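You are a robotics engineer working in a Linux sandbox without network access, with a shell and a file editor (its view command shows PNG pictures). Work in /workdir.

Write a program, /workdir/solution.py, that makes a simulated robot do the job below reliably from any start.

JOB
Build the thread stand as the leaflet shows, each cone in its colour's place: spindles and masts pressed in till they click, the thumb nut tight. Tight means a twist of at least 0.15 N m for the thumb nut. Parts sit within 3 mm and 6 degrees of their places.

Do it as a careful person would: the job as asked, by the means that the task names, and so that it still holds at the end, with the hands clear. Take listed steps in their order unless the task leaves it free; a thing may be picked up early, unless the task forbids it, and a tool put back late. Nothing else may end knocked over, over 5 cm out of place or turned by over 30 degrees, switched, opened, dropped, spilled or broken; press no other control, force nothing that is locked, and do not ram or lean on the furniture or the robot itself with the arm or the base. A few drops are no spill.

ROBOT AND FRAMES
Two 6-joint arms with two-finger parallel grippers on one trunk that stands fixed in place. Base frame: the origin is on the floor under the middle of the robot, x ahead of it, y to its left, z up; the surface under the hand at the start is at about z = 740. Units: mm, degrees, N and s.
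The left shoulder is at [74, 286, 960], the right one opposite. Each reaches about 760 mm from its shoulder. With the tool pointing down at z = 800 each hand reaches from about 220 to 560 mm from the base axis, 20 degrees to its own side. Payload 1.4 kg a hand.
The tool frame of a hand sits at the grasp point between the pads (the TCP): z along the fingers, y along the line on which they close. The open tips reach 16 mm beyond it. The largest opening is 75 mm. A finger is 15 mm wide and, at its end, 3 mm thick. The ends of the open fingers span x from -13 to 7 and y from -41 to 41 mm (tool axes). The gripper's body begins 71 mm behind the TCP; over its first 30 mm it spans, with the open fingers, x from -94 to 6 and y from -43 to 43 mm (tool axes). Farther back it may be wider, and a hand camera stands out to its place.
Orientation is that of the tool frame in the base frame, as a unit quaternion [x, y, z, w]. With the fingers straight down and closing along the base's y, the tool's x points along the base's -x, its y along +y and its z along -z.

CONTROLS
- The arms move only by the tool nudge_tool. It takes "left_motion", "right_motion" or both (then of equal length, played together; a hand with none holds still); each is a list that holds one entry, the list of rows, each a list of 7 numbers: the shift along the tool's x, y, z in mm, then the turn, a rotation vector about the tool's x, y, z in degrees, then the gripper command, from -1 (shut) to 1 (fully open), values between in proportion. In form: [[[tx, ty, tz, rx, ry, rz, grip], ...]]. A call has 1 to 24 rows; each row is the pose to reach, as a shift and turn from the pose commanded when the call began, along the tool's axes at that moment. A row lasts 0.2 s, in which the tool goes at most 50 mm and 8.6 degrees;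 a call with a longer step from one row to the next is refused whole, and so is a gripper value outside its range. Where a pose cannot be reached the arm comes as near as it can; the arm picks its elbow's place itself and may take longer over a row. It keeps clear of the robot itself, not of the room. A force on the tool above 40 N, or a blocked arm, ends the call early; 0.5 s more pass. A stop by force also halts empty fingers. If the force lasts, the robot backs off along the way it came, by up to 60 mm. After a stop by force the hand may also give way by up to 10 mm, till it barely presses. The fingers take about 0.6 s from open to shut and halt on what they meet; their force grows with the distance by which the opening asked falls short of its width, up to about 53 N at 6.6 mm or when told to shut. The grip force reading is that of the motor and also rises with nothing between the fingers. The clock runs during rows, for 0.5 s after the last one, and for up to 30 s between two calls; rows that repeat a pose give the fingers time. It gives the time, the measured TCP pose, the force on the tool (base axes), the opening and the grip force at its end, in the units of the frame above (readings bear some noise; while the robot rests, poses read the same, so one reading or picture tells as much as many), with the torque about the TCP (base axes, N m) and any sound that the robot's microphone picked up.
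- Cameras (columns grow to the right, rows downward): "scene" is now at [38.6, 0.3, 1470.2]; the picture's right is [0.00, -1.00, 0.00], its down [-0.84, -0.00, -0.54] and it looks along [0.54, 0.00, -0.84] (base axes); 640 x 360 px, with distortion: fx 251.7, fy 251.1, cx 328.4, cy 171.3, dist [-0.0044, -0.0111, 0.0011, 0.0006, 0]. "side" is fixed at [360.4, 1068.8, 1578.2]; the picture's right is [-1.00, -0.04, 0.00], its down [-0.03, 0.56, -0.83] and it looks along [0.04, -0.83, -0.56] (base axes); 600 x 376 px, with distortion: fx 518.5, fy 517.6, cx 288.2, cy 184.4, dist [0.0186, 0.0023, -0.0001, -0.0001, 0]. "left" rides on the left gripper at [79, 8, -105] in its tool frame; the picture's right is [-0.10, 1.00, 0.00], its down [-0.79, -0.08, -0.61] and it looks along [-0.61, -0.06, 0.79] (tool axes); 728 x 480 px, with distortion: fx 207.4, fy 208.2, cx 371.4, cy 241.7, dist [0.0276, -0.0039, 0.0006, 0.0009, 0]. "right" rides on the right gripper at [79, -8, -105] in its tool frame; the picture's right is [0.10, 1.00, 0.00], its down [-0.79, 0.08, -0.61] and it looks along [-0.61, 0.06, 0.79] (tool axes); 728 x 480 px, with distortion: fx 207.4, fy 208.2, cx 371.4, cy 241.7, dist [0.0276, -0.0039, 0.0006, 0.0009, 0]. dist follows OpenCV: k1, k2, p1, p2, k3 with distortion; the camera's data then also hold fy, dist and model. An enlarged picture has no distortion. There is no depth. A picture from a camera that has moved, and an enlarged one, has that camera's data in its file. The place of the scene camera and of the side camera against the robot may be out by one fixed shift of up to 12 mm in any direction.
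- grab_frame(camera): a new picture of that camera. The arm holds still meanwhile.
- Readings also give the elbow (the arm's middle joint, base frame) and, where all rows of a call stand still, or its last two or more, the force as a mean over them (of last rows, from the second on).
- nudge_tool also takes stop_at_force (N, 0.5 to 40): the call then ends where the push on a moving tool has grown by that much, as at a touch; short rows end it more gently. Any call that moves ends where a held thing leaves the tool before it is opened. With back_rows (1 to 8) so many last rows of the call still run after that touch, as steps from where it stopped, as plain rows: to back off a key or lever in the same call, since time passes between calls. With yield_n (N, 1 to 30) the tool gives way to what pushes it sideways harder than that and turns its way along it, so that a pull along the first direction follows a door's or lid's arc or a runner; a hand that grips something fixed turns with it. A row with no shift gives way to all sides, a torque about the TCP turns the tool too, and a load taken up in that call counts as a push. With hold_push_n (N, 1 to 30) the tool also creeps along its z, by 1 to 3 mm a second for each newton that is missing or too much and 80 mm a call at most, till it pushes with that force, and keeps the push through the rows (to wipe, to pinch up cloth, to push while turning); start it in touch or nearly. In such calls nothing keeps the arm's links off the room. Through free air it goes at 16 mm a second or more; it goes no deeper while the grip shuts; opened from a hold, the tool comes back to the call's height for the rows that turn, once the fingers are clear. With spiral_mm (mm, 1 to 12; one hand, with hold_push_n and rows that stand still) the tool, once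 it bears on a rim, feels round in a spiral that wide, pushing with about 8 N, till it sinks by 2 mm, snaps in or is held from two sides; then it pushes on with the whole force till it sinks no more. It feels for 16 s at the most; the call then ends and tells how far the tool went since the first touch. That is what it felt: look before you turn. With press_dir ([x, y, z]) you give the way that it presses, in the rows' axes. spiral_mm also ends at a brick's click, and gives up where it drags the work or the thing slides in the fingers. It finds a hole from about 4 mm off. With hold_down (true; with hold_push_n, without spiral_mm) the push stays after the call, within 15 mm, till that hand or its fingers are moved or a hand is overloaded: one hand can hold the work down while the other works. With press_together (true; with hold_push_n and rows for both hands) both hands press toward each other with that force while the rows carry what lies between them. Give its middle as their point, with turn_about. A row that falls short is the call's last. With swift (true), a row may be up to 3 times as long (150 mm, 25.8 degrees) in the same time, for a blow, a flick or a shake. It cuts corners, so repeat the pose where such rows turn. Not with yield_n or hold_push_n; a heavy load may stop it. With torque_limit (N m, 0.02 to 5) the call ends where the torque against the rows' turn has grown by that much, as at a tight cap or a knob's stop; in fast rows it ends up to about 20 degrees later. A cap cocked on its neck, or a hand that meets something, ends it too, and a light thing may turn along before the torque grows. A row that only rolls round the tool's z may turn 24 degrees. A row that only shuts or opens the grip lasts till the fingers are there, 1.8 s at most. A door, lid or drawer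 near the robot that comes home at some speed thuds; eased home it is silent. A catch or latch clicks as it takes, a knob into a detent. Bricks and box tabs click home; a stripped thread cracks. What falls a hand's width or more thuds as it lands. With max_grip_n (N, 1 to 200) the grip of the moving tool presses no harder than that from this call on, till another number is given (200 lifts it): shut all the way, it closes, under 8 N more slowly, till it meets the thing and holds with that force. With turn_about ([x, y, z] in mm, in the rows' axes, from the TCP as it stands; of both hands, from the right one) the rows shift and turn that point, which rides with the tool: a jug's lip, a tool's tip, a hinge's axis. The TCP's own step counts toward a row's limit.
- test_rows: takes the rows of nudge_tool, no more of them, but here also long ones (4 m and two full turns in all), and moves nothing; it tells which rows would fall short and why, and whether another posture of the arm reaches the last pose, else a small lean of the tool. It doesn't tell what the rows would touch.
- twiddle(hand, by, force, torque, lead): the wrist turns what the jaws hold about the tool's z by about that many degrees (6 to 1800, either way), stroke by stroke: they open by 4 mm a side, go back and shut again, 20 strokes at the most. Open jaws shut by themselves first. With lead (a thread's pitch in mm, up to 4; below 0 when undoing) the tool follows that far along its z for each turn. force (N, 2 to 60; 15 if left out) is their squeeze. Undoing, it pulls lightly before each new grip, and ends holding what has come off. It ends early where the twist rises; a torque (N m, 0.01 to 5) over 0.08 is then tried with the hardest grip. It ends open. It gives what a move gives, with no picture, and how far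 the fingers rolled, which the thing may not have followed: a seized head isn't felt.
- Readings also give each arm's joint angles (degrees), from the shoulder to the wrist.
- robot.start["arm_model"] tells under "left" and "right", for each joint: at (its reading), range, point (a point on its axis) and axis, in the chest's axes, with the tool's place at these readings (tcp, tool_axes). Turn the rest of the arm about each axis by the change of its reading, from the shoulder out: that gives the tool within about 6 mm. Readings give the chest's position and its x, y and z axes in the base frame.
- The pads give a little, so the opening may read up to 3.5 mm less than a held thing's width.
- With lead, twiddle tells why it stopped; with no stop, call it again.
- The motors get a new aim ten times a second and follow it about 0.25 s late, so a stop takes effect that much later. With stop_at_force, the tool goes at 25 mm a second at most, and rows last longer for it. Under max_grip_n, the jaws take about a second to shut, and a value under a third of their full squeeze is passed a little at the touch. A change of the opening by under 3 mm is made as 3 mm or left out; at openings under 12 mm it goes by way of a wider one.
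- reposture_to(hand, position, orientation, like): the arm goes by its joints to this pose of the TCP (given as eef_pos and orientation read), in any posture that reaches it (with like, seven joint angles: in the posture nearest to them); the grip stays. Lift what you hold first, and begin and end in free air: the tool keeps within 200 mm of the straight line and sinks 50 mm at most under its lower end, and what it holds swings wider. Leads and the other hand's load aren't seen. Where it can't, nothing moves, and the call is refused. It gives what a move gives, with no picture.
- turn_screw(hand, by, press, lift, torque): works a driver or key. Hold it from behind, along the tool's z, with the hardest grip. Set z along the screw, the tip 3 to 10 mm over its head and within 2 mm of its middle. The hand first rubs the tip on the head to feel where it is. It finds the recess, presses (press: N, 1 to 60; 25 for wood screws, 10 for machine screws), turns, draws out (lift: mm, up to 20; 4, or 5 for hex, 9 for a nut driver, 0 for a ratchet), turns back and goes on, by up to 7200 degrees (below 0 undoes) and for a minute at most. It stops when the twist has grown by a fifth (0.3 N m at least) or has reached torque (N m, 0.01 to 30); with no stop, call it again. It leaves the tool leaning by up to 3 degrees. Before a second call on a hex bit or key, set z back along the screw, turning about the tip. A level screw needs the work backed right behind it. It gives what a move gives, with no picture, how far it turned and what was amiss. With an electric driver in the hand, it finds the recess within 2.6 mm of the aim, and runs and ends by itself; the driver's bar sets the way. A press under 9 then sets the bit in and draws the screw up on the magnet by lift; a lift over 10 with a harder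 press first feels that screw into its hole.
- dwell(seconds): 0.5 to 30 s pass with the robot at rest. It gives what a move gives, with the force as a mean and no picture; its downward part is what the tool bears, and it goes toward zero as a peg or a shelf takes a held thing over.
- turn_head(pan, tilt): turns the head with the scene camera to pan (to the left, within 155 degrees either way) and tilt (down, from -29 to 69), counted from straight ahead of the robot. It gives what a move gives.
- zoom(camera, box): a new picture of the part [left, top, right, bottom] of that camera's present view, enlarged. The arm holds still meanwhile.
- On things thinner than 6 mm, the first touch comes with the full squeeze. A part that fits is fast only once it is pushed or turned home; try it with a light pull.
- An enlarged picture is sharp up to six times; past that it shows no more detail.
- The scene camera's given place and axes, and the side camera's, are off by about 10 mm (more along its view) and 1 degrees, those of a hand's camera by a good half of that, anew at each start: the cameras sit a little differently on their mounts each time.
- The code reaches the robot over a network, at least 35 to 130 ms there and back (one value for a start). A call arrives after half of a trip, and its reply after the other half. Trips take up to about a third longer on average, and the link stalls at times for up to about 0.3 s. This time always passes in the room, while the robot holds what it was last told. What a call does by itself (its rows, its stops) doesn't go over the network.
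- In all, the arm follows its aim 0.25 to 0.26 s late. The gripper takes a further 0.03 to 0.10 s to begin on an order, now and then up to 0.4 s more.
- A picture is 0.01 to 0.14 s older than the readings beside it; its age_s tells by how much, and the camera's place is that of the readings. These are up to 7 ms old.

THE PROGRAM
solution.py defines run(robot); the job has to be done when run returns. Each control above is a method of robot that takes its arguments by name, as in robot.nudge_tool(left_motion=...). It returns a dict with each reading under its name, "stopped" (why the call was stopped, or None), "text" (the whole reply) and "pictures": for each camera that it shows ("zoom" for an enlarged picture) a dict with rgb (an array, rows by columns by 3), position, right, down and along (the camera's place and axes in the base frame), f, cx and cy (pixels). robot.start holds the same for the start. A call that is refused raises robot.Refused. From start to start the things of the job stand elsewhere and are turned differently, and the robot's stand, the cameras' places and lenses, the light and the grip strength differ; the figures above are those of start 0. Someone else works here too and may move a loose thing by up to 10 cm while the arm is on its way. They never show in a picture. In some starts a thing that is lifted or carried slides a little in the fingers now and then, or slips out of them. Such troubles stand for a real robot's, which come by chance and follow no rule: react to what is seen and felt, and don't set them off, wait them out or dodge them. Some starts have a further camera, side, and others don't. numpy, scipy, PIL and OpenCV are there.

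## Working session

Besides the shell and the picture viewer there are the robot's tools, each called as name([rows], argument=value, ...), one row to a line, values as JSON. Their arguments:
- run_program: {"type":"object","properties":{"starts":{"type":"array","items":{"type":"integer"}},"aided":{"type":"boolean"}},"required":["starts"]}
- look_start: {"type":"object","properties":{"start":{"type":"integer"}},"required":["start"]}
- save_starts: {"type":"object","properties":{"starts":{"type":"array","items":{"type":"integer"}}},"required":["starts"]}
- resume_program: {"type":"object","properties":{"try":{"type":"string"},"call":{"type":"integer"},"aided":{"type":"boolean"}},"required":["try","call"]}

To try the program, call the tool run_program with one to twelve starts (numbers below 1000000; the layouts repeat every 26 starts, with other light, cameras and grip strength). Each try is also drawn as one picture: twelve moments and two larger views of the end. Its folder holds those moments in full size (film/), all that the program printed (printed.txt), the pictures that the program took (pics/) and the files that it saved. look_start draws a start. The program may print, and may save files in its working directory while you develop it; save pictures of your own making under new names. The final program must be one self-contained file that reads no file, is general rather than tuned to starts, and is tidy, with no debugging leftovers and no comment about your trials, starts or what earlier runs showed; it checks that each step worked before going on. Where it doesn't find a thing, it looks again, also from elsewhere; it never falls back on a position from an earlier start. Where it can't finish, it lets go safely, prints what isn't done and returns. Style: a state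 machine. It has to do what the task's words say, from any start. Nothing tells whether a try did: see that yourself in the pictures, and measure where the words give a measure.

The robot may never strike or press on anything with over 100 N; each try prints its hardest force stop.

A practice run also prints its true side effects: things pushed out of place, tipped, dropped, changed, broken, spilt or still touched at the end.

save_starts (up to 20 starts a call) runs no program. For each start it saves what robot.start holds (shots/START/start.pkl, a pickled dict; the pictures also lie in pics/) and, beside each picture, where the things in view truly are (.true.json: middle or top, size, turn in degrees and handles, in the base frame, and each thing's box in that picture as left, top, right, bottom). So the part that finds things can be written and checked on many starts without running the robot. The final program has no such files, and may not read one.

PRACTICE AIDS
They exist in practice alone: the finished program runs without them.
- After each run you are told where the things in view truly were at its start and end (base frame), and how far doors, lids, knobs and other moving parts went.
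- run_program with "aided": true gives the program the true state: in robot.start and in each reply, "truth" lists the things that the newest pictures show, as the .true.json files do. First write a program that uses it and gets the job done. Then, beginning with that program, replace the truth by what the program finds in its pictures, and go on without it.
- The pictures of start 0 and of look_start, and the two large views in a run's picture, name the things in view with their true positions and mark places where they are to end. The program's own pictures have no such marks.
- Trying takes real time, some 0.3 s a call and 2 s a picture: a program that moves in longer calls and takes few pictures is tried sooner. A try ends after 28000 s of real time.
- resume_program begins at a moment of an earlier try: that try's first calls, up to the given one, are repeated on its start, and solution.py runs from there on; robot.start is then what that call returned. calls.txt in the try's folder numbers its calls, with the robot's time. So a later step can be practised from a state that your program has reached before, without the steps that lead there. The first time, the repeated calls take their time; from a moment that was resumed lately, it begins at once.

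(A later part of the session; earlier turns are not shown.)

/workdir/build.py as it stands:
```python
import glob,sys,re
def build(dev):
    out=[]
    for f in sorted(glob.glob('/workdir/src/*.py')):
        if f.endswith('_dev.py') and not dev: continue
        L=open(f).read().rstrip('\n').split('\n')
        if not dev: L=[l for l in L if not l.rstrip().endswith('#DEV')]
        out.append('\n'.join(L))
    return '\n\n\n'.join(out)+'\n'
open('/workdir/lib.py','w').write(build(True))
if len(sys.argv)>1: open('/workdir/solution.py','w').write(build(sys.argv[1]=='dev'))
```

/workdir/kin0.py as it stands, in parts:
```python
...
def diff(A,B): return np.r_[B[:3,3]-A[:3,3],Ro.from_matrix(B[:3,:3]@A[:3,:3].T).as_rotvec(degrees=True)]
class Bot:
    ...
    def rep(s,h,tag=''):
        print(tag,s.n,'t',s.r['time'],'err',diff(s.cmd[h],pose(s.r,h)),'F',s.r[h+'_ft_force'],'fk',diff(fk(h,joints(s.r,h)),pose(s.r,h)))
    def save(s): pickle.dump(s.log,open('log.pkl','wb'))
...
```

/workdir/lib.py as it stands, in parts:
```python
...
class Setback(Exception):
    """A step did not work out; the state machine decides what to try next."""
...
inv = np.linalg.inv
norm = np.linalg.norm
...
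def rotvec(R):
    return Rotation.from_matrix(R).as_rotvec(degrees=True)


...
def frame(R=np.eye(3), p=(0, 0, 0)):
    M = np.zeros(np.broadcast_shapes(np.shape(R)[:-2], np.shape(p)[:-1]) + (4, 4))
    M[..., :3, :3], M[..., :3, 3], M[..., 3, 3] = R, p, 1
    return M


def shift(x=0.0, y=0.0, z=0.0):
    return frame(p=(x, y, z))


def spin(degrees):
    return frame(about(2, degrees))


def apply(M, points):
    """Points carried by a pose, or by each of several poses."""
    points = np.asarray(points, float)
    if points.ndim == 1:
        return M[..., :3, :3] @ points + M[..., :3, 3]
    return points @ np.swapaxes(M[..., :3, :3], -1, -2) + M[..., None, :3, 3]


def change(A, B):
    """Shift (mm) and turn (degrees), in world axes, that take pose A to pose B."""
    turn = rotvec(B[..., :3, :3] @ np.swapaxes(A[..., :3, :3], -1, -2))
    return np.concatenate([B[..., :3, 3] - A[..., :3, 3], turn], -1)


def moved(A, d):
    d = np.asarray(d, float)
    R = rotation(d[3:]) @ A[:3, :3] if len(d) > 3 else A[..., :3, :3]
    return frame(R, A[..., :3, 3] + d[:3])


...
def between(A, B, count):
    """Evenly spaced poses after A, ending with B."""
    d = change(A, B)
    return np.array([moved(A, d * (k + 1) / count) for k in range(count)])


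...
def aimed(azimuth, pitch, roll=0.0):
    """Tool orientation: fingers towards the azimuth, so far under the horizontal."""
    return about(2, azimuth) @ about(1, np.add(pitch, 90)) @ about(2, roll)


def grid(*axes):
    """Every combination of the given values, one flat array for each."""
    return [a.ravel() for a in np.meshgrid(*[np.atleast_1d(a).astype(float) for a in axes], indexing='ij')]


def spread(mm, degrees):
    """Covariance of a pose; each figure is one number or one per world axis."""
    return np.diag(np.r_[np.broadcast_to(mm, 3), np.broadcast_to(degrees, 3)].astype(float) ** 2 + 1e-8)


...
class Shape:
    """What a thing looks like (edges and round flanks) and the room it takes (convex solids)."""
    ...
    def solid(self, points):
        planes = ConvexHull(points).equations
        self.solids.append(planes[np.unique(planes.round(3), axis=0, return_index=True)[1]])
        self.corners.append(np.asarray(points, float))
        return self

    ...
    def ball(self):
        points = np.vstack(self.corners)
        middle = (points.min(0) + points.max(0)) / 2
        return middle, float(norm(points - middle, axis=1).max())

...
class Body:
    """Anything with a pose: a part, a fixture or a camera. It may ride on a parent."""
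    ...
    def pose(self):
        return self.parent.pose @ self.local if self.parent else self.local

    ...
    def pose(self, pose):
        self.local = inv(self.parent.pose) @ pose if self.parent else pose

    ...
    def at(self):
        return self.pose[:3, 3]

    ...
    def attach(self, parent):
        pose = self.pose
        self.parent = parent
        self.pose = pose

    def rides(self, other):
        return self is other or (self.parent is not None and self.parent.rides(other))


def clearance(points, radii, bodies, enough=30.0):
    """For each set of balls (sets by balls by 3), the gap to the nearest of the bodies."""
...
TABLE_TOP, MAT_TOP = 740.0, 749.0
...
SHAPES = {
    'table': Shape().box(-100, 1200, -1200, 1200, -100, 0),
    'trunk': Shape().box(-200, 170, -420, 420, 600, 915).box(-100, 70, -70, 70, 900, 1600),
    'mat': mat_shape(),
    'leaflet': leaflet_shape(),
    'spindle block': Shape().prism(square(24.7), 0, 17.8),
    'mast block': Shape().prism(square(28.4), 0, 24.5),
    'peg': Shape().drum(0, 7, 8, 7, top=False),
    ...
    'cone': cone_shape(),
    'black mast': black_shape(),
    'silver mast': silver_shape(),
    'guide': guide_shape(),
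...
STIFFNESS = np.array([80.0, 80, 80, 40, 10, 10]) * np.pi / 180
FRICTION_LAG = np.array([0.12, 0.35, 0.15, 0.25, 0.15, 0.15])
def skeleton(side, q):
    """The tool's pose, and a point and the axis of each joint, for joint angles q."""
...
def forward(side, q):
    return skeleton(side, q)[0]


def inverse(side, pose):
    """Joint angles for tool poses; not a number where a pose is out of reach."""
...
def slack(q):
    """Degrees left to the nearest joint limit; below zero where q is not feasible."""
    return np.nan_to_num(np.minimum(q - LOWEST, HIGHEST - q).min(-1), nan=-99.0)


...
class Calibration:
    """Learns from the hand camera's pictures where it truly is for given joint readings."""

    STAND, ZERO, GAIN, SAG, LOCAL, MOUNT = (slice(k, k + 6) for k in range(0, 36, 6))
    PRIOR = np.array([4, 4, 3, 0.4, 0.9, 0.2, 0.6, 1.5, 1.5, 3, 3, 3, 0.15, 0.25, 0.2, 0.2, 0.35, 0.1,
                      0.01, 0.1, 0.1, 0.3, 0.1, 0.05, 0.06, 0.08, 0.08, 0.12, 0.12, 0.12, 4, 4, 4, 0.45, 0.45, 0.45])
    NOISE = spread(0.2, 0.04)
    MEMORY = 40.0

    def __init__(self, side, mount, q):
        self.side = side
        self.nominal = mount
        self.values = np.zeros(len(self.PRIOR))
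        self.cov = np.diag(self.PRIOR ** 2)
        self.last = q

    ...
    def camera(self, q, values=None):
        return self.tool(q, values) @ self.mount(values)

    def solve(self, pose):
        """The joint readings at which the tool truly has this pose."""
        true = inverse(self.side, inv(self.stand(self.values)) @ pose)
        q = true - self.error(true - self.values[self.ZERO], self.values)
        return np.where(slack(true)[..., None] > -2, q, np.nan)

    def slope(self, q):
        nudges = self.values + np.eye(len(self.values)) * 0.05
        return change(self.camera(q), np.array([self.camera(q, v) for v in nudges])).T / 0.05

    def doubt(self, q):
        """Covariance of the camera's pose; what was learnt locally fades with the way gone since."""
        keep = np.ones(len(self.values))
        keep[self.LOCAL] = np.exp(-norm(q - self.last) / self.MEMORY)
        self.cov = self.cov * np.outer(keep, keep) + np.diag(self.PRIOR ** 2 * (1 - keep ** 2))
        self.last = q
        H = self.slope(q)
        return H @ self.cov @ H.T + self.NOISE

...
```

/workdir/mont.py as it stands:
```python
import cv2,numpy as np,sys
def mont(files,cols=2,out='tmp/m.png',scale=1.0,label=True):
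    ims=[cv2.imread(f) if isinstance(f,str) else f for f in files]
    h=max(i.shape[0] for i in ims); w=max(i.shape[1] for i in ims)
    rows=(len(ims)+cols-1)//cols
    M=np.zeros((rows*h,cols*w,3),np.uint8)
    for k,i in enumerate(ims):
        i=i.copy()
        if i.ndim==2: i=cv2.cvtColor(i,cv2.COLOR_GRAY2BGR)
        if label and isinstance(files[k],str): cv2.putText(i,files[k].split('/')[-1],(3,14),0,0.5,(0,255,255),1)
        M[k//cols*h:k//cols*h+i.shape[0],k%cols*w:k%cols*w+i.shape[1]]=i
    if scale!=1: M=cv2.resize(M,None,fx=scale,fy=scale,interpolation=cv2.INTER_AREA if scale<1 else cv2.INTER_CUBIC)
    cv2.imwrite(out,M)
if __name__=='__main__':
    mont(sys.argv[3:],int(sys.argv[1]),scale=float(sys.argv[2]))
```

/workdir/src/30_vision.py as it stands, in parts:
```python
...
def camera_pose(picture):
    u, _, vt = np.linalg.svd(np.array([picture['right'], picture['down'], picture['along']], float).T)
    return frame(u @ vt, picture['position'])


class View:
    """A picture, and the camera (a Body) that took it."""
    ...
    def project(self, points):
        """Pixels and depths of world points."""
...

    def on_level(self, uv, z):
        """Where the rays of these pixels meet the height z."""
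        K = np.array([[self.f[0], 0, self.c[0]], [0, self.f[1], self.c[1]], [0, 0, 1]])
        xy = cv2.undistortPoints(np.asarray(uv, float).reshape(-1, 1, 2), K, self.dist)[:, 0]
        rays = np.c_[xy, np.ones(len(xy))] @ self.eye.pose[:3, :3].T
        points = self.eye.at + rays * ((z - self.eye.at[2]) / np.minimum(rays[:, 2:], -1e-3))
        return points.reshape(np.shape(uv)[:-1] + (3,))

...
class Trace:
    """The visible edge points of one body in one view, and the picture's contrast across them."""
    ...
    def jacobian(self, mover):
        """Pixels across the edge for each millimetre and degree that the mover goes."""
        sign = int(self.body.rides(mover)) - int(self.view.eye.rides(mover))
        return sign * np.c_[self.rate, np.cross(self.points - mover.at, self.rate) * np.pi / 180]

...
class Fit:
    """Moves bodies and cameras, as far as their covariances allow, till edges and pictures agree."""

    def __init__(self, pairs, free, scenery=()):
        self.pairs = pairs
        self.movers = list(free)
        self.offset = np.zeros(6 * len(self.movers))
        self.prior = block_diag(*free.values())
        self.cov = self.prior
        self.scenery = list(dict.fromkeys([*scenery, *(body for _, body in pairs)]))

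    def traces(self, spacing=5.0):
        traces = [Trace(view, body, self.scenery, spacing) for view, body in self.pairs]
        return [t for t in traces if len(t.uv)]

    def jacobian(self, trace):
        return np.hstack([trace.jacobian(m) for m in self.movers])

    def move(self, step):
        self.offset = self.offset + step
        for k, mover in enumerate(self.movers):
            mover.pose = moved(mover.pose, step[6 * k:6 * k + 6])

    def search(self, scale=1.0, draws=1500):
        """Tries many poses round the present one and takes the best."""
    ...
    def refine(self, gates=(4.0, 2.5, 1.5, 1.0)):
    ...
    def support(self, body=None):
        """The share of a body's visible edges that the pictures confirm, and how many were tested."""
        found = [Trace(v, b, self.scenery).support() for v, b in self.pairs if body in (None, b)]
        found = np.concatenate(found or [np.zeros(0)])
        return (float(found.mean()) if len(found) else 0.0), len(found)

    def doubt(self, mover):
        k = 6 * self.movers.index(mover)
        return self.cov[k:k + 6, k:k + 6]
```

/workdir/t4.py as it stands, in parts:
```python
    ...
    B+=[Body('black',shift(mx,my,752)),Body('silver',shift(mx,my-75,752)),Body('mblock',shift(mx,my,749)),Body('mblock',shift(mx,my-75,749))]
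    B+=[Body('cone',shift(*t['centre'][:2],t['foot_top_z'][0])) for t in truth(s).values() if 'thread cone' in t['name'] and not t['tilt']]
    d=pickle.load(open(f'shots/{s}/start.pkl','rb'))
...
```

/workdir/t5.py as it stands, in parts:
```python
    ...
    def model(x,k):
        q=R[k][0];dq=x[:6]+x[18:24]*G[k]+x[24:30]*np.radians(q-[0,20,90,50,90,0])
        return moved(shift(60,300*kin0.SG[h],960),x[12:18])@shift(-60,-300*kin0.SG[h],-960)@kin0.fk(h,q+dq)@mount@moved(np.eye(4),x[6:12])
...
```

```bash
cd /workdir && python3 - <<'E'
s=open('src/40_kinematics.py').read()
s=s.replace("NOISE = spread(0.2, 0.04)\n    MEMORY = 40.0","NOISE = spread(0.05, 0.01)\n    MEMORY = 60.0")
s=s.replace("keep[self.LOCAL] = np.exp(-norm(q - self.last) / self.MEMORY)\n","keep[self.LOCAL] = np.exp(-(norm(q - self.last) + 1) / self.MEMORY)\n        self.values = self.values * keep\n")
a=s.index("    def doubt(self, q):")
s=s[:a]+'''    def expect(self, q):
        """How the camera's pose depends on the values; what was learnt locally fades with the way gone since."""
        keep = np.ones(len(self.values))
        keep[self.LOCAL] = np.exp(-(norm(q - self.last) + 1) / self.MEMORY)
        self.values = self.values * keep
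        self.cov = self.cov * np.outer(keep, keep) + np.diag(self.PRIOR ** 2 * (1 - keep ** 2))
        self.last = q
        return self.slope(q)

    def doubt(self, H):
        return H @ self.cov @ H.T + self.NOISE

    def learn(self, H, step, posterior):
        prior = self.doubt(H)
        gain = self.cov @ H.T @ inv(prior)
        self.values = self.values + gain @ step
        self.cov = self.cov - gain @ (prior - posterior) @ gain.T
'''
open('src/40_kinematics.py','w').write(s)
s=open('src/30_vision.py').read()
s=s.replace('''    def doubt(self, mover):
        k = 6 * self.movers.index(mover)
        return self.cov[k:k + 6, k:k + 6]''','''    def outcome(self, mover):
        """How far the mover has gone, and the covariance of its pose now."""
        k = 6 * self.movers.index(mover)
        return self.offset[k:k + 6], self.cov[k:k + 6, k:k + 6]''')
open('src/30_vision.py','w').write(s)
E
cat > src/45_robot.py <<'E'
# ---------------------------------------------------------------- the robot

OPEN = 75.0


def finger_balls():
    """Centres and radii of balls that fill a finger whose inner face is y = 0."""
    balls = []
    for z, back, thick in ((14.4, -6, 2.4), (10, -9, 3), (5, -13.5, 4), (0, -18, 5), (-6, -23.5, 6), (-13, -30, 7),
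                           (-21, -37, 10), (-30, -45, 14), (-41, -56, 19), (-56, -70, 24)):
        r = thick / 2
        count = int(np.ceil((6.3 - back - thick) / max(thick, 5))) + 1
        balls += [(x, r, z, r) for x in np.linspace(back + r, 6.3 - r, count)]
    return np.array(balls)


def palm_balls():
    x, y, z = grid(np.linspace(-89, 1, 8), np.linspace(-38, 38, 7), (-72, -84, -96))
    shell = (z == -72) | (x == 1) | (np.abs(y) == 38)
    motor = [(-44, 0, z, 34) for z in (-120, -150, -180)]
    stick = [(x, 0, -112, 8) for x in (15, 30, 45, 60)]
    return np.vstack([np.c_[x, y, z, np.full(len(x), 6.0)][shell], motor, stick])


FINGER_BALLS, PALM_BALLS = finger_balls(), palm_balls()


class Link:
    """Passes calls to the robot and its readings on to the arms."""

    def __init__(self, robot):
        self.robot = robot
        self.reading = robot.start
        self.heard = []
        self.arms = [Arm(self, 'left', 1), Arm(self, 'right', -1)]

    def call(self, control, **arguments):
        try:
            reply = getattr(self.robot, control)(**arguments)
        except self.robot.Refused as refusal:
            raise Setback(f'{control} was refused: {refusal}') from None
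        dev_call(self, control, arguments, reply)  #DEV
        if 'left_eef_pos' in reply:
            self.reading = reply
            for arm in self.arms:
                arm.update()
        return reply


class Camera:
    def __init__(self, link, name, eye):
        self.link, self.name, self.eye = link, name, eye
        self.field = View(link.reading['pictures'][name], eye)

    def whole(self):
        return View(self.link.call('grab_frame', camera=self.name)['pictures'][self.name], self.eye)

    def closeup(self, points, border=0.0):
        """An enlarged picture of these points and so many millimetres round them."""
        uv, depth = self.field.project(points)
        size = self.field.size
        border = border * self.field.f[0] / max(depth.min(), 50)
        low, high = np.clip(uv.min(0) - border, 0, size), np.clip(uv.max(0) + border, 0, size)
        half = size / 2 * np.clip(((high - low) / size).max(), 1 / 6, 1)
        if half[0] > 0.42 * size[0]:
            return self.whole()
        middle = np.clip((low + high) / 2, half, size - half)
        box = [float(v) for v in (*(middle - half), *(middle + half))]
        return View(self.link.call('zoom', camera=self.name, box=box)['pictures']['zoom'], self.eye)


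class Arm:
    """One arm: its readings, its true pose as far as known, and its motions."""

    def __init__(self, link, name, side):
        self.link, self.name, self.side = link, name, side
        self.q = self.joints()
        mount = inv(self.read_pose()) @ camera_pose(link.reading['pictures'][name])
        self.model = Calibration(side, mount, self.q)
        self.order = self.q.copy()
        self.droop = np.zeros(6)
        self.rubbing = np.zeros(6)
        self.grip = 1.0
        self.load = None
        self.eye = Body('lens', np.eye(4))
        self.tool = Body('palm', np.eye(4), self.eye)
        self.fingers = [Body(kind, np.eye(4), self.tool) for kind in ('finger', 'thumb')]
        self.camera = Camera(link, name, self.eye)
        self.update()

    def read(self, what):
        return np.array(self.link.reading[f'{self.name}_{what}'], float)

    def read_pose(self):
        return frame(Rotation.from_quat(self.read('orientation')).as_matrix(), self.read('eef_pos'))

    def joints(self):
        """The joint angles, made finer by the other readings."""
        q = self.read('joint angles')[[0, 1, 3, 4, 5, 6]]
        tool, points, _ = skeleton(self.side, q)
        elbow = jacobian(self.side, q, points[2])[:3] * (1, 1, 0, 0, 0, 0)
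        J = np.vstack([np.eye(6), jacobian(self.side, q, tool[:3, 3]), elbow])
        misfit = np.r_[np.zeros(6), change(tool, self.read_pose()), self.read('elbow') - points[2]]
        noise = np.repeat([0.03, 0.1, 0.05, 0.1], [6, 3, 3, 3])
        return q + np.linalg.lstsq(J / noise[:, None], misfit / noise, rcond=None)[0]

    def update(self):
        self.q = self.joints()
        self.gap = float(self.read('finger_gap'))
        self.eye.pose = self.model.camera(self.q)
        self.tool.local = inv(self.model.mount())
        for finger, side in zip(self.fingers, (1, -1)):
            finger.local = shift(y=side * self.gap / 2)

    def torques(self):
        """The joints' torques against the outside, in N m."""
        J = jacobian(self.side, self.q, self.read('eef_pos'))
        return -(J[:3].T @ self.read('ft_force') * 0.18 / np.pi + J[3:].T @ self.read('torque'))

    @property
    def bodies(self):
        return [self.eye, self.tool, *self.fingers]

    def limbs(self):
        """The arm's links as bodies."""
        points = skeleton(self.side, self.q)[1]
        cube = np.array(list(itertools.product((-38, 38), repeat=3)))
        return [Body('limb', np.eye(4), shape=Shape().solid(np.vstack([a + cube, b + cube])))
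                for a, b in zip(points[1:4], points[2:5])]

    def hand_balls(self, gap):
        """Balls (centre and radius, tool axes) that fill the hand at this opening."""
        finger = FINGER_BALLS + (0, gap / 2, 0, 0)
        lens = np.r_[apply(self.model.mount(), (0, 0, -8)), 19]
        return np.vstack([finger, finger * (1, -1, 1, 1), PALM_BALLS, lens])

    def balls(self, q, gap, carried=None):
        """World balls of arm, hand and load (points in tool axes) for each of the postures q."""
        hand = self.hand_balls(gap)
        if carried is not None:
            hand = np.vstack([hand, np.c_[carried, np.zeros(len(carried))]])
        joints = skeleton(self.side, q)[1]
        limb = [joints[:, k] + (joints[:, k + 1] - joints[:, k]) * t
                for k, count in ((2, 6), (3, 2)) for t in np.linspace(0, 1, count)]
        centres = np.concatenate([apply(self.model.tool(q), hand[:, :3]), np.stack(limb, 1)], 1)
        return centres, np.r_[hand[:, 3], np.full(len(limb), 42.0)]

    def play(self, orders, **options):
        """Sends joint orders, one for each row."""
        for first in range(0, len(orders), 24):
            rows = orders[first:first + 24]
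            steps = inv(forward(self.side, self.order)) @ forward(self.side, rows)
            steps = np.c_[steps[:, :3, 3], rotvec(steps[:, :3, :3]), np.full(len(rows), self.grip)]
            reply = self.link.call('nudge_tool', **{f'{self.name}_motion': [steps.tolist()]}, **options)
            self.order = rows[-1].copy()
            if reply['stopped']:
                self.order = self.q + self.torques() / STIFFNESS
                raise Setback(f'the {self.name} arm was stopped: {reply["stopped"]}')

    def paced(self, waypoints, pace):
        """Postures along the waypoints, a row apart at this pace (mm a row), with a gentle start and end."""
        dense = [waypoints[:1]]
        for a, b in zip(waypoints, waypoints[1:]):
            dense.append(np.linspace(a, b, int(np.abs(b - a).max()) + 2)[1:])
        dense = np.vstack(dense)
        tools = forward(self.side, dense)
        step = change(tools[:-1], tools[1:])
        effort = np.max([norm(step[:, :3], axis=1), 5.2 * norm(step[:, 3:], axis=1),
                         4.5 * np.abs(np.diff(dense, axis=0)).max(1)], axis=0)
        way = np.r_[0, np.cumsum(effort + 1e-9)] / pace
        count = int(way[-1]) + 3
        stride = np.minimum(1, np.minimum(np.arange(1, count + 1), np.arange(count, 0, -1)) / 2)
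        marks = np.cumsum(stride) / stride.sum() * way[-1]
        return np.stack([np.interp(marks, way, column) for column in dense.T], 1)

    def follow(self, waypoints, pace=38.0, free=True):
        """Goes through these postures, making up for the joints' droop and friction."""
        path = self.paced(np.vstack([self.q, waypoints]), pace)
        steps = np.diff(np.vstack([self.q, path]), axis=0)
        orders = []
        for q, step in zip(path, steps):
            self.rubbing = np.clip(self.rubbing + step / 0.15, -1, 1)
            orders.append(q + self.droop + FRICTION_LAG * self.rubbing)
        self.play(np.array(orders + orders[-1:]))
        if free:
            trust = np.clip(0.4 + np.abs(steps.sum(0)).max() / 40, 0, 0.8)
            self.droop = np.clip(self.droop + trust * (path[-1] - self.q), -1.5, 1.5)

    def line(self, pose, start=None):
        """Postures that take the tool straight to this pose."""
        start = self.tool.pose if start is None else start
        d = change(start, pose)
        return self.model.solve(between(start, pose, int(max(norm(d[:3]) / 8, norm(d[3:]) / 3)) + 1))

    def glide(self, pose, pace=12.0, free=True):
        path = self.line(pose)
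        if slack(path).min() < -3:
            raise Setback(f'the {self.name} arm cannot reach')
        self.follow(path, pace, free)

    def miss(self, pose, point):
        """How far a point that rides with the tool is from where this tool pose would put it."""
        return apply(pose @ inv(self.tool.pose), point) - point

    def settle(self, pose, point=None, within=1.0, tries=4):
        """Corrects the tool's pose till the point, as it rides with the tool, is near enough to its place."""
        local = np.zeros(3) if point is None else apply(inv(self.tool.pose), point)
        for _ in range(tries):
            if norm(self.miss(pose, apply(self.tool.pose, local)) * (1, 1, 0.6)) < within:
                return True
            self.glide(pose)
        return norm(self.miss(pose, apply(self.tool.pose, local)) * (1, 1, 0.6)) < within

    def open(self, width=OPEN):
        self.grip = float(np.clip(2 * width / OPEN - 1, -1, 1))
        self.play(np.array([self.order] * 2))

    def shut(self, force):
        self.grip = -1.0
        self.play(np.array([self.order] * 3), max_grip_n=force)

    def lean(self, force, point, torque=(0, 0, 0), about_posture=None):
        """Orders the joints so that their springs put this force (N, at the point) and torque on the work."""
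        q = self.q if about_posture is None else about_posture
        J = jacobian(self.side, q, point)
        effort = J[:3].T @ np.asarray(force, float) * 0.18 / np.pi + J[3:].T @ np.asarray(torque, float)
        orders = self.paced(np.array([self.order, q + self.droop + effort / STIFFNESS]), 10.0)
        self.play(np.vstack([orders, orders[-1:]]))
E
cat > src/50_world.py <<'E'
# ---------------------------------------------------------------- the scene as far as it is known

BASE_PLAY = spread((1.0, 1.0, 0.02), (0.01, 0.01, 0.4))


class World:
    def __init__(self, link):
        self.link = link
        self.arms = link.arms
        self.room = [Body('table', shift(z=TABLE_TOP)), Body('trunk', np.eye(4))]
        self.mat = self.base = None
        self.fixtures = []
        self.parts = []
        self.clutter = []
        self.dice = np.random.default_rng(0)

    def other(self, arm):
        return self.arms[arm is self.arms[0]]

    def things(self):
        return [b for b in (self.mat, self.base, *self.fixtures, *self.parts, *self.clutter) if b]

    def scenery(self, eye):
        """What may hide something from this eye."""
        bodies = self.things()
        for arm in self.arms:
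            bodies += [b for b in arm.bodies if b is not eye]
            if arm.eye is not eye:
                bodies += arm.limbs()
        return bodies

    def obstacles(self, arm, but=()):
        other = self.other(arm)
        bodies = [*self.room, *self.things(), *other.bodies, *other.limbs()]
        return [b for b in bodies if b not in but and not b.rides(arm.eye)]

    def landmarks(self):
        return [self.mat, self.base, *self.fixtures, *(p for p in self.parts if p.parent is self.base)]

    def fit(self, views, bodies, free):
        pairs = [(v, b) for v in views for b in bodies]
        return Fit(pairs, free, self.scenery)

    def locate(self, views, play=BASE_PLAY):
        """Finds the hand cameras that took these views, and the base, by the landmarks in them."""
        arms = [a for a in self.arms if any(v.eye is a.eye for v in views)]
        slopes = [a.model.expect(a.q) for a in arms]
        for arm in arms:
            arm.update()
        free = {a.eye: a.model.doubt(H) for a, H in zip(arms, slopes)}
        fit = self.fit(views, self.landmarks(), {**free, self.base: play}).search().refine()
        support, count = fit.support()
        dev_fit('locate', fit)  #DEV
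        good = support > 0.45 and count > 20
        if good:
            for arm, H in zip(arms, slopes):
                arm.model.learn(H, *fit.outcome(arm.eye))
        else:
            fit.move(-fit.offset)
        for arm in arms:
            arm.update()
        return good

    def gauge(self, views, part, doubt, least=0.5):
        """Corrects a part's pose by these views; tells whether they show it."""
        before = part.local
        fit = self.fit(views, [part], {part: doubt}).search().refine()
        support, count = fit.support()
        dev_fit(part.kind, fit)  #DEV
        if support < least or count < 12:
            part.local = before
        return support >= least and count >= 12

    def find_fingers(self, arm):
        """Finds the hand camera's place on the hand by the open fingers."""
        tips = apply(arm.tool.pose, [(x, y, z) for y in (-42, 42) for x, z in ((6, 16), (-30, -15), (6, -30))])
        view = arm.camera.closeup(tips, 12)
        H = np.eye(len(arm.model.values))[Calibration.MOUNT]
        view.eye = Body('lens', arm.model.mount())
        fingers = [Body(f.kind, f.local) for f in arm.fingers]
        fit = Fit([(view, f) for f in fingers], {view.eye: arm.model.doubt(H)}).search().refine()
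        dev_fit('fingers', fit)  #DEV
        if fit.support()[0] < 0.5:
            return False
        arm.model.learn(H, *fit.outcome(view.eye))
        arm.update()
        return True

    def room_at(self, arm, q, gap=None, carried=None, but=()):
        """The arm's clearance in each of the postures q."""
        if carried is None and arm.load:
            carried = apply(inv(arm.tool.pose) @ arm.load.pose, arm.load.shape.beads)
        return clearance(*arm.balls(np.atleast_2d(q), arm.gap if gap is None else gap, carried),
                         self.obstacles(arm, but))

    def route(self, arm, goal, margin=14.0):
        """Waypoints that lead to the goal posture clear of everything, or None."""
        ends = np.array([arm.q, goal])
        spare = np.minimum(self.room_at(arm, ends) - 1.5, margin)

        def passable(a, b):
            path = np.linspace(a, b, int(np.abs(b - a).max() / 1.5) + 2)
            near = norm(path[:, None] - ends, axis=2)
            return (self.room_at(arm, path) > np.minimum((spare + 0.6 * near).min(1), margin)).all()

        if passable(*ends):
            return ends[1:]
        share = np.clip(self.dice.uniform(-0.5, 1.5, (90, 1)), 0, 1)
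        detour = self.dice.uniform((-12, -50, -25, -25, -20, -20), (12, 0, 40, 25, 20, 20), (90, 6))
        vias = ends[0] + share * (ends[1] - ends[0]) + detour * self.dice.uniform(0.15, 1, (90, 1))
        vias = vias[slack(vias) > 2]
        nodes = np.vstack([ends, vias[self.room_at(arm, vias) > margin + 5]])
        cost = norm((nodes[:, None] - nodes) * (1, 1, 1, 0.6, 0.5, 0.3), axis=2) + 10
        cost[0, 1] = cost[1, 0] = np.inf
        proven = set()
        for _ in range(150):
            length, before = dijkstra(cost, indices=1, return_predecessors=True)
            if not np.isfinite(length[0]):
                break
            chain = [0]
            while chain[-1] != 1:
                chain.append(before[chain[-1]])
            for leg in zip(chain, chain[1:]):
                if leg not in proven and not passable(*nodes[list(leg)]):
                    cost[leg] = cost[leg[::-1]] = np.inf
                    break
                proven.add(leg)
            else:
                return nodes[chain[1:]]
        return None

    def travel(self, arm, goal):
        waypoints = self.route(arm, goal) if slack(goal) > -3 else None
        if waypoints is None:
            raise Setback(f'no free way for the {arm.name} arm')
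        arm.follow(waypoints, 26.0 if arm.load else 38.0)

    def park(self, arm):
        self.travel(arm, inverse(arm.side, frame(aimed(40 * arm.side, 65), (270, 500 * arm.side, 1030))))
E
python3 - <<'E'
s=open('/workdir/src/30_vision.py').read()
s=s.replace('''    def __init__(self, pairs, free, scenery=()):''','''    def __init__(self, pairs, free, scenery=None):''')
s=s.replace('''        self.scenery = list(dict.fromkeys([*scenery, *(body for _, body in pairs)]))
''','''        eyes = dict.fromkeys(view.eye for view, _ in pairs)
        self.scenery = {eye: scenery(eye) if scenery else [] for eye in eyes}
''')
s=s.replace("traces = [Trace(view, body, self.scenery, spacing) for view, body in self.pairs]","traces = [Trace(view, body, self.scenery[view.eye], spacing) for view, body in self.pairs if view.faces(body)]")
s=s.replace("found = [Trace(v, b, self.scenery).support() for v, b in self.pairs if body in (None, b)]","found = [t.support() for t in self.traces() if body in (None, t.body)]")
s=s.replace('''    def on_level(self''','''    def faces(self, body):
        """Whether some of the body may be in the picture."""
        uv, depth = self.project(body.middle)
        reach = body.shape.ball[1]
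        outside = norm(uv - np.clip(uv, 0, self.size))
        return depth > -reach and (depth < 2 * reach or outside < 2 * reach * self.f[0] / depth)

    def on_level(self''')
open('/workdir/src/30_vision.py','w').write(s)
E
cat > src/95_dev.py <<'E'
import os, pickle, sys, time
np.set_printoptions(precision=2, suppress=True, linewidth=200)
DEV = dict(n=0, calls=0, pics=0, t0=time.time(), log=[], truth=None, draw=True)


def say(*a):
    print(f'[{DEV["calls"]}]', *a, flush=True)


def dev_call(link, control, arguments, reply):
    DEV['calls'] += 1
    DEV['pics'] += len(reply.get('pictures', {}))
    if reply.get('truth'):
        DEV['truth'] = reply['truth']
    known = ('time', 'left_', 'right_', 'chest', 'head', 'right joints', 'left joints', 'picture', 'truth')
    extra = [l for l in reply['text'].split('\n') if l and not l.startswith(known)]
    if extra and control not in ('zoom', 'grab_frame'):
        say('TEXT', control, ' | '.join(extra)[:400])
    DEV['log'].append((control, arguments, {k: v for k, v in reply.items() if k not in ('pictures', 'truth')}, [a.order.copy() for a in link.arms]))


def dev_fit(tag, fit):
    DEV['n'] += 1
    traces = fit.traces(4)
    s, n = fit.support()
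    say(f'fit{DEV["n"]} {tag} sup {s:.2f}/{n}', ' '.join(f'{m.kind}{fit.outcome(m)[0].round(1).tolist()}' for m in fit.movers).replace(', ', ' '))
    if not DEV['draw']:
        return
    os.makedirs('ov', exist_ok=True)
    for k, view in enumerate(dict.fromkeys(v for v, _ in fit.pairs)):
        im = view.rgb[:, :, ::-1].copy()
        for t in traces:
            if t.view is view:
                for uv, s in zip(t.uv, t.support()):
                    u, v = np.rint(uv).astype(int)
                    im[v:v + 2, u:u + 1] = (0, 255, 0) if s > .4 else (0, 0, 255)
        if view.size[0] == 728:
            im = im[::-1, ::-1].copy()
        cv2.imwrite(f'ov/{DEV["n"]:03d}_{k}_{tag.replace(" ", "")}.jpg', im, [1, 90])


def dev_world(robot):
    """A world filled from the true state."""
    world = World(Link(robot))
    truth = [t for t in robot.start['truth']]
    return world, truth


def dev_fill(world, truth):
    black = next(t['centre'] for t in truth if t['name'] == 'black mast')
    x, y = black[:2]
    world.mat = Body('mat', shift(x + 29.2, y + 200.2, MAT_TOP))
    world.base = Body('base', shift(x + 45.4, y + 200, MAT_TOP))
    for t in truth:
        kind = {'cone dish': 'dish', 'cone holder': 'holder', 'thread guide': 'guide', 'spacer collar': 'collar'}.get(t['name'], t['name'])
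        kind = 'cone' if 'thread cone' in kind else kind
        c = t['centre']
        b = Body(kind, shift(c[0], c[1], t['foot_top_z'][0]))
        b.name = t['name']
        if kind == 'guide':
            b.pose = shift(c[0], c[1], t['foot_top_z'][0]) @ spin(t['yaw'] + 90) @ shift(32, 0, 0)
        world.parts.append(b)
        stand = {'spindle': 'spindle block', 'black mast': 'mast block', 'silver mast': 'mast block', 'collar': 'peg'}.get(kind)
        if stand:
            world.fixtures.append(Body(stand, shift(c[0], c[1], MAT_TOP)))


def dev_save(world, name):
    robot, world.link.robot = world.link.robot, None
    pickle.dump((world, DEV['calls'], DEV['n']), open(f'/workdir/tmp/ck_{name}.pkl', 'wb'))
    world.link.robot = robot
    say('CHECKPOINT', name, 'time', world.link.reading['time'], 'real', round(time.time() - DEV['t0']))


def dev_load(robot, name):
    world, DEV['calls'], DEV['n'] = pickle.load(open(f'/workdir/tmp/ck_{name}.pkl', 'rb'))
    world.link.robot = robot
    for b in world.things() + [b for a in world.arms for b in a.bodies]:
        b.shape = SHAPES.get(b.kind, b.shape)
    return world


def dev_end():
    pickle.dump(DEV['log'], open('log.pkl', 'wb'))
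    say('END pics', DEV['pics'], 'real', round(time.time() - DEV['t0']), 'cpu', round(time.process_time()))
E
cat > solution.py <<'E'
import sys
sys.path.insert(0,'/workdir')
from lib import *
def run(robot):
  try:
    w=World(Link(robot));L,R=w.arms
    for a in w.arms:
        a.follow([inverse(a.side,moved(a.read_pose(),(0,0,50)))]);w.park(a)
    w.link.call('grab_frame',camera='scene');dev_fill(w,DEV['truth'])
    for a in w.arms:
        w.find_fingers(a)
        for p,az,pi,ro in (((420,200,960),-10,75,0),((520,120,980),-40,55,30),((480,330,950),-30,65,-50),((560,200,940),10,50,0)):
            M=frame(aimed(az*a.side,pi,ro*a.side),np.multiply(p,(1,a.side,1))+(0,-50,30))
            w.travel(a,a.model.solve(M));say('miss',change(a.tool.pose,M),'droop',a.droop)
            w.locate([a.camera.whole()])
        w.find_fingers(a)
        say(a.model.values.reshape(6,6))
        w.park(a)
    dev_save(w,'cal1')
    sp=max((p for p in w.parts if p.kind=='spindle'),key=lambda p:p.at[1])
    G=frame(aimed(20,50),(0,0,70))
    M=sp.pose@G
    w.travel(R,R.model.solve(M@shift(z=-45)))
    v=R.camera.closeup(apply(sp.pose,[(0,0,0),(0,0,99)]),30);w.locate([v]);w.gauge([v],sp,spread((1.5,1.5,.5),1.5))
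    M=sp.pose@G
    R.open(40)
    R.glide(M);say('miss',change(R.tool.pose,M));
    for k in range(6):
        R.glide(M);say('miss',change(R.tool.pose,M),R.droop)
    R.shut(200);say(R.gap,R.read('grip_force'),change(R.tool.pose,M))
    sp.attach(R.eye);R.load=sp
    R.glide(moved(M,(0,0,40)),6,False);say(change(R.tool.pose,moved(M,(0,0,40))),R.read('ft_force'))
    R.glide(moved(M,(0,0,100)))
    v=R.camera.closeup(apply(sp.pose,[(0,0,0),(0,0,99)]),10);w.gauge([v],sp,spread(1.5,2))
    R.camera.closeup(apply(sp.pose,[(0,0,0),(0,0,20)]),5)
    dev_save(w,'sp1')
  finally: dev_end()
E
python3 build.py
```

```text
(no output)
```

run_program(starts=[1], aided=true)

```text
start 1: the program ran to its end; ended at 64 s after 42 calls; force stops 0; side effects: cone spindle1 is still touched; picture: runs/010_start1/film.png
truly, at the start (base frame, mm): cone dish middle [503.0, 395.0, 754.0], turned 61.0 degrees; cone holder middle [514.0, 306.0, 771.0], turned -113.0 degrees; navy thread cone middle [676.0, 207.0, 801.0], turned 72.0 degrees; cone dish middle [712.0, 342.0, 751.0], turned -7.0 degrees; cone holder middle [410.0, 318.0, 771.0], turned -15.0 degrees; pink thread cone middle [411.0, 186.0, 801.0], turned -107.0 degrees; cone dish middle [450.0, -99.0, 754.0], turned 82.0 degrees; cone holder middle [420.0, 400.0, 771.0], turned 134.0 degrees; yellow thread cone middle [597.0, 459.0, 792.0], turned -64.0 degrees; thread guide middle [630.0, -341.0, 757.0], turned -91.0 degrees; spacer collar middle [430.0, -365.0, 761.0], turned -90.0 degrees; spindle middle [430.0, -190.0, 802.0], turned -90.0 degrees; spindle middle [430.0, -245.0, 802.0], turned -90.0 degrees; spindle middle [430.0, -300.0, 802.0], turned -90.0 degrees; black mast middle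 [505.0, -200.0, 818.0], turned -90.0 degrees; silver mast middle [505.0, -275.0, 826.0], turned -90.0 degrees
truly, at the end (base frame, mm): cone dish middle [503.0, 395.0, 754.0], turned 61.0 degrees; cone holder middle [514.0, 306.0, 771.0], turned -113.0 degrees; navy thread cone middle [676.0, 207.0, 801.0], turned 72.0 degrees; cone dish middle [712.0, 342.0, 751.0], turned -7.0 degrees; cone holder middle [410.0, 318.0, 771.0], turned -15.0 degrees; pink thread cone middle [411.0, 186.0, 801.0], turned -108.0 degrees; cone dish middle [450.0, -99.0, 754.0], turned 81.0 degrees; cone holder middle [420.0, 400.0, 771.0], turned 134.0 degrees; yellow thread cone middle [597.0, 459.0, 792.0], turned -64.0 degrees; thread guide middle [630.0, -341.0, 757.0], turned -91.0 degrees; spacer collar middle [430.0, -365.0, 761.0], turned -90.0 degrees; spindle middle [427.0, -189.0, 901.0], turned -89.0 degrees; spindle middle [430.0, -245.0, 802.0], turned -90.0 degrees; spindle middle [430.0, -300.0, 802.0], turned -90.0 degrees; black mast middle [505.0, -200.0, 818.0], turned -90.0 degrees; silver mast middle [505.0, -275.0, 826.0], turned -90.0 degrees
[-0.3 -0.5 -0.3 -0.1 0.0 0.0] base[1.0 0.6 0.0 0.0 -0.0 -0.1]
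[15] fit6 fingers sup 0.89/132 lens[0.2 -0.0 0.1 -0.0 -0.1 0.0]
[15] [[ 1.75 -4.73 -0.26 -0.16 -0.64 -0.08]
 [ 0.68  0.29  0.2   0.29  3.12 -1.29]
 [-0.09  0.03 -0.02 -0.02 -0.13  0.02]
 [ 0.    0.04  0.02  0.09  0.    0.  ]
 [ 0.02  0.02  0.01  0.   -0.04  0.03]
 [ 1.71  0.85 -0.93 -0.06 -0.29  0.02]]
[17] fit7 fingers sup 0.94/134 lens[5.8 2.5 1.7 0.1 -0.2 -0.1]
[18] miss [ 0.51 -0.13  2.01 -0.04 -0.51  0.2 ] droop [-0.07 -0.15  0.04 -0.2   0.05 -0.07]
[19] fit8 locate sup 0.88/412 lens[-0.0 0.9 0.6 -0.4 -0.0 -0.3] base[-0.3 -0.1 -0.0 0.0 -0.0 -0.1]
[20] miss [-2.14  0.34  0.28 -0.02  0.45 -0.08] droop [ 0.   -0.2  -0.08  0.28  0.06  0.1 ]
[21] fit9 locate sup 0.90/224 lens[-0.4 -1.0 1.1 -0.4 0.0 -0.3] base[0.1 0.6 0.0 -0.0 0.0 0.2]
[22] miss [ 2.48  0.53 -1.04 -0.12 -0.29  0.12] droop [ 0.15 -0.02 -0.15 -0.11  0.09  0.14]
[23] fit10 locate sup 0.86/341 lens[0.8 0.2 -1.0 0.2 0.0 0.1] base[0.0 -0.9 -0.0 0.0 -0.0 -0.3]
[24] miss [ 1.48 -2.01 -1.48 -0.22  0.31 -0.13] droop [-0.02  0.45 -0.66  0.18  0.16  0.  ]
[25] fit11 locate sup 0.94/228 lens[-0.5 0.4 -0.0 0.2 0.0 0.2] base[0.6 0.2 -0.0 -0.0 -0.0 0.0]
[26] fit12 fingers sup 0.92/133 lens[0.1 0.1 0.2 0.0 -0.1 0.0]
[26] [[ 1.41  0.96 -0.27  0.3  -0.55  0.01]
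 [ 0.09  0.03  0.6  -0.29  0.71  0.45]
 [-0.08  0.02 -0.01 -0.06 -0.47 -0.  ]
 [ 0.    0.    0.02  0.16  0.02  0.  ]
 [ 0.02  0.    0.01  0.02 -0.09  0.01]
 [ 5.37  1.95  1.65  0.    0.02 -0.31]]
[27] CHECKPOINT cal1 time 41.1 real 24
[29] fit13 locate sup 0.84/619 lens[0.1 0.1 0.7 -0.1 -0.3 0.0] base[-0.7 0.1 0.0 0.0 -0.0 -0.2]
[29] fit14 spindle sup 0.75/131 spindle[0.3 0.0 -0.3 -0.6 0.4 0.0]
[31] miss [ 0.08 -0.14  1.5  -0.14  0.07  0.04]
[32] miss [ 0.81 -0.26 -0.4  -0.08 -0.12  0.  ] [-0.06  0.08 -0.41  0.26 -0.1  -0.16]
[33] miss [-0.36 -0.3  -0.59 -0.08 -0.02  0.03] [-0.06  0.09 -0.35  0.19 -0.08 -0.19]
[34] miss [-0.69 -0.13 -0.39 -0.06  0.07  0.  ] [-0.05  0.08 -0.31  0.19 -0.06 -0.19]
[35] miss [-0.74 -0.06 -0.44  0.23  0.17 -0.33] [-0.06  0.07 -0.26  0.19 -0.07 -0.03]
[36] miss [ 0.45  0.26  0.07  0.23 -0.24 -0.27] [-0.06  0.07 -0.18 -0.   -0.05  0.1 ]
[37] miss [-0.38 -1.05  0.31 -0.18 -0.13  0.14] [-0.09 -0.01 -0.09 -0.04 -0.04 -0.03]
[38] 6.6 59.9 [-0.47 -0.71  0.3  -0.22 -0.14  0.17]
[39] [ 0.92 -0.6   0.7   0.17 -0.2  -0.09] [ 1.2 -0.4 -1.5]
[41] fit15 spindle sup 0.78/128 spindle[-0.4 0.9 0.8 0.5 -0.5 0.0]
[42] CHECKPOINT sp1 time 63.6 real 39
[42] END pics 16 real 39 cpu 2
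```

```bash
cd /workdir && cat > ov.py <<'E'
import sys,glob,cv2
from mont import mont
# ov.py RUN COLS SCALE n n n | pN for raw picture N | pl for last raw
run=glob.glob(f'/workdir/runs/{sys.argv[1]}*')[0];fs=[]
for a in sys.argv[4:]:
    if a[0]=='p':
        P=sorted(glob.glob(f'{run}/pics/*.png'),key=lambda f:int(f.split('/')[-1].split('_')[0]))
        sel=[P[int(a[1:])]] if a[1]=='-' else glob.glob(f'{run}/pics/{int(a[1:]):03d}_*.png')
        for f in sel:
            im=cv2.imread(f);im=im[::-1,::-1].copy() if im.shape[1]==728 else im
            cv2.putText(im,f.split('/')[-1],(3,14),0,0.5,(0,255,255),1);fs.append(im)
    elif a[0]=='f': fs+=sorted(glob.glob(f'{run}/film/*'))[int(a[1:]):][:1]
    else: fs+=sorted(glob.glob(f'{run}/ov/{int(a):03d}_*'))
mont(fs,int(sys.argv[2]),scale=float(sys.argv[3]))
E
python3 ov.py 010 2 1 7 13 15 p-1; head -30 runs/010_start1/printed.txt
```

```text
[1] TEXT nudge_tool left hand out of reach, approached as far as the arm can: row 2 (row 2: joint 4 at its end (1 is at the shoulder); short by 17.0 mm and 0.0 degrees)
[6] fit1 fingers sup 0.82/134 lens[2.0 0.7 -0.9 -0.1 -0.5 -0.1]
[7] miss [ 1.03 -2.62 43.39 -0.68 -1.43 -0.08] droop [-0.03  0.61 -1.5   1.5  -0.02  0.  ]
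[8] fit2 locate sup 0.86/423 lens[0.8 -0.7 0.1 3.3 -0.8 -1.3] base[-1.1 0.2 -0.0 0.0 -0.0 0.0]
[9] miss [-1.08 -0.51 39.53 -0.18 -0.39 -0.09] droop [ 0.05  0.82 -1.5   1.5  -0.01 -0.  ]
[10] fit3 locate sup 0.85/313 lens[-0.3 0.0 0.5 0.4 0.1 0.1] base[0.0 0.3 0.0 0.0 -0.0 -0.1]
[11] miss [ 0.4   0.58 39.68 -0.05 -0.73  0.21] droop [-0.05  0.01 -1.5   1.5  -0.07  0.1 ]
[12] fit4 locate sup 0.91/300 lens[0.3 -1.9 -0.5 -0.2 0.2 -0.1] base[-0.7 -0.1 -0.0 0.0 -0.0 0.1]
[13] miss [-2.51 -0.23 34.8   0.1   0.31 -0.15] droop [ 0.03 -0.65 -1.5   1.5  -0.11  0.07]
[14] fit5 locate sup 0.93/279 lens[-0.3 -0.5 -0.3 -0.1 0.0 0.0] base[1.0 0.6 0.0 0.0 -0.0 -0.1]
[15] fit6 fingers sup 0.89/132 lens[0.2 -0.0 0.1 -0.0 -0.1 0.0]
[15] [[ 1.75 -4.73 -0.26 -0.16 -0.64 -0.08]
 [ 0.68  0.29  0.2   0.29  3.12 -1.29]
 [-0.09  0.03 -0.02 -0.02 -0.13  0.02]
 [ 0.    0.04  0.02  0.09  0.    0.  ]
 [ 0.02  0.02  0.01  0.   -0.04  0.03]
 [ 1.71  0.85 -0.93 -0.06 -0.29  0.02]]
[17] fit7 fingers sup 0.94/134 lens[5.8 2.5 1.7 0.1 -0.2 -0.1]
[18] miss [ 0.51 -0.13  2.01 -0.04 -0.51  0.2 ] droop [-0.07 -0.15  0.04 -0.2   0.05 -0.07]
[19] fit8 locate sup 0.88/412 lens[-0.0 0.9 0.6 -0.4 -0.0 -0.3] base[-0.3 -0.1 -0.0 0.0 -0.0 -0.1]
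[20] miss [-2.14  0.34  0.28 -0.02  0.45 -0.08] droop [ 0.   -0.2  -0.08  0.28  0.06  0.1 ]
[21] fit9 locate sup 0.90/224 lens[-0.4 -1.0 1.1 -0.4 0.0 -0.3] base[0.1 0.6 0.0 -0.0 0.0 0.2]
[22] miss [ 2.48  0.53 -1.04 -0.12 -0.29  0.12] droop [ 0.15 -0.02 -0.15 -0.11  0.09  0.14]
[23] fit10 locate sup 0.86/341 lens[0.8 0.2 -1.0 0.2 0.0 0.1] base[0.0 -0.9 -0.0 0.0 -0.0 -0.3]
[24] miss [ 1.48 -2.01 -1.48 -0.22  0.31 -0.13] droop [-0.02  0.45 -0.66  0.18  0.16  0.  ]
[25] fit11 locate sup 0.94/228 lens[-0.5 0.4 -0.0 0.2 0.0 0.2] base[0.6 0.2 -0.0 -0.0 -0.0 0.0]
[26] fit12 fingers sup 0.92/133 lens[0.1 0.1 0.2 0.0 -0.1 0.0]
[26] [[ 1.41  0.96 -0.27  0.3  -0.55  0.01]
 [ 0.09  0.03  0.6  -0.29  0.71  0.45]
 [-0.08  0.02 -0.01 -0.06 -0.47 -0.  ]
```

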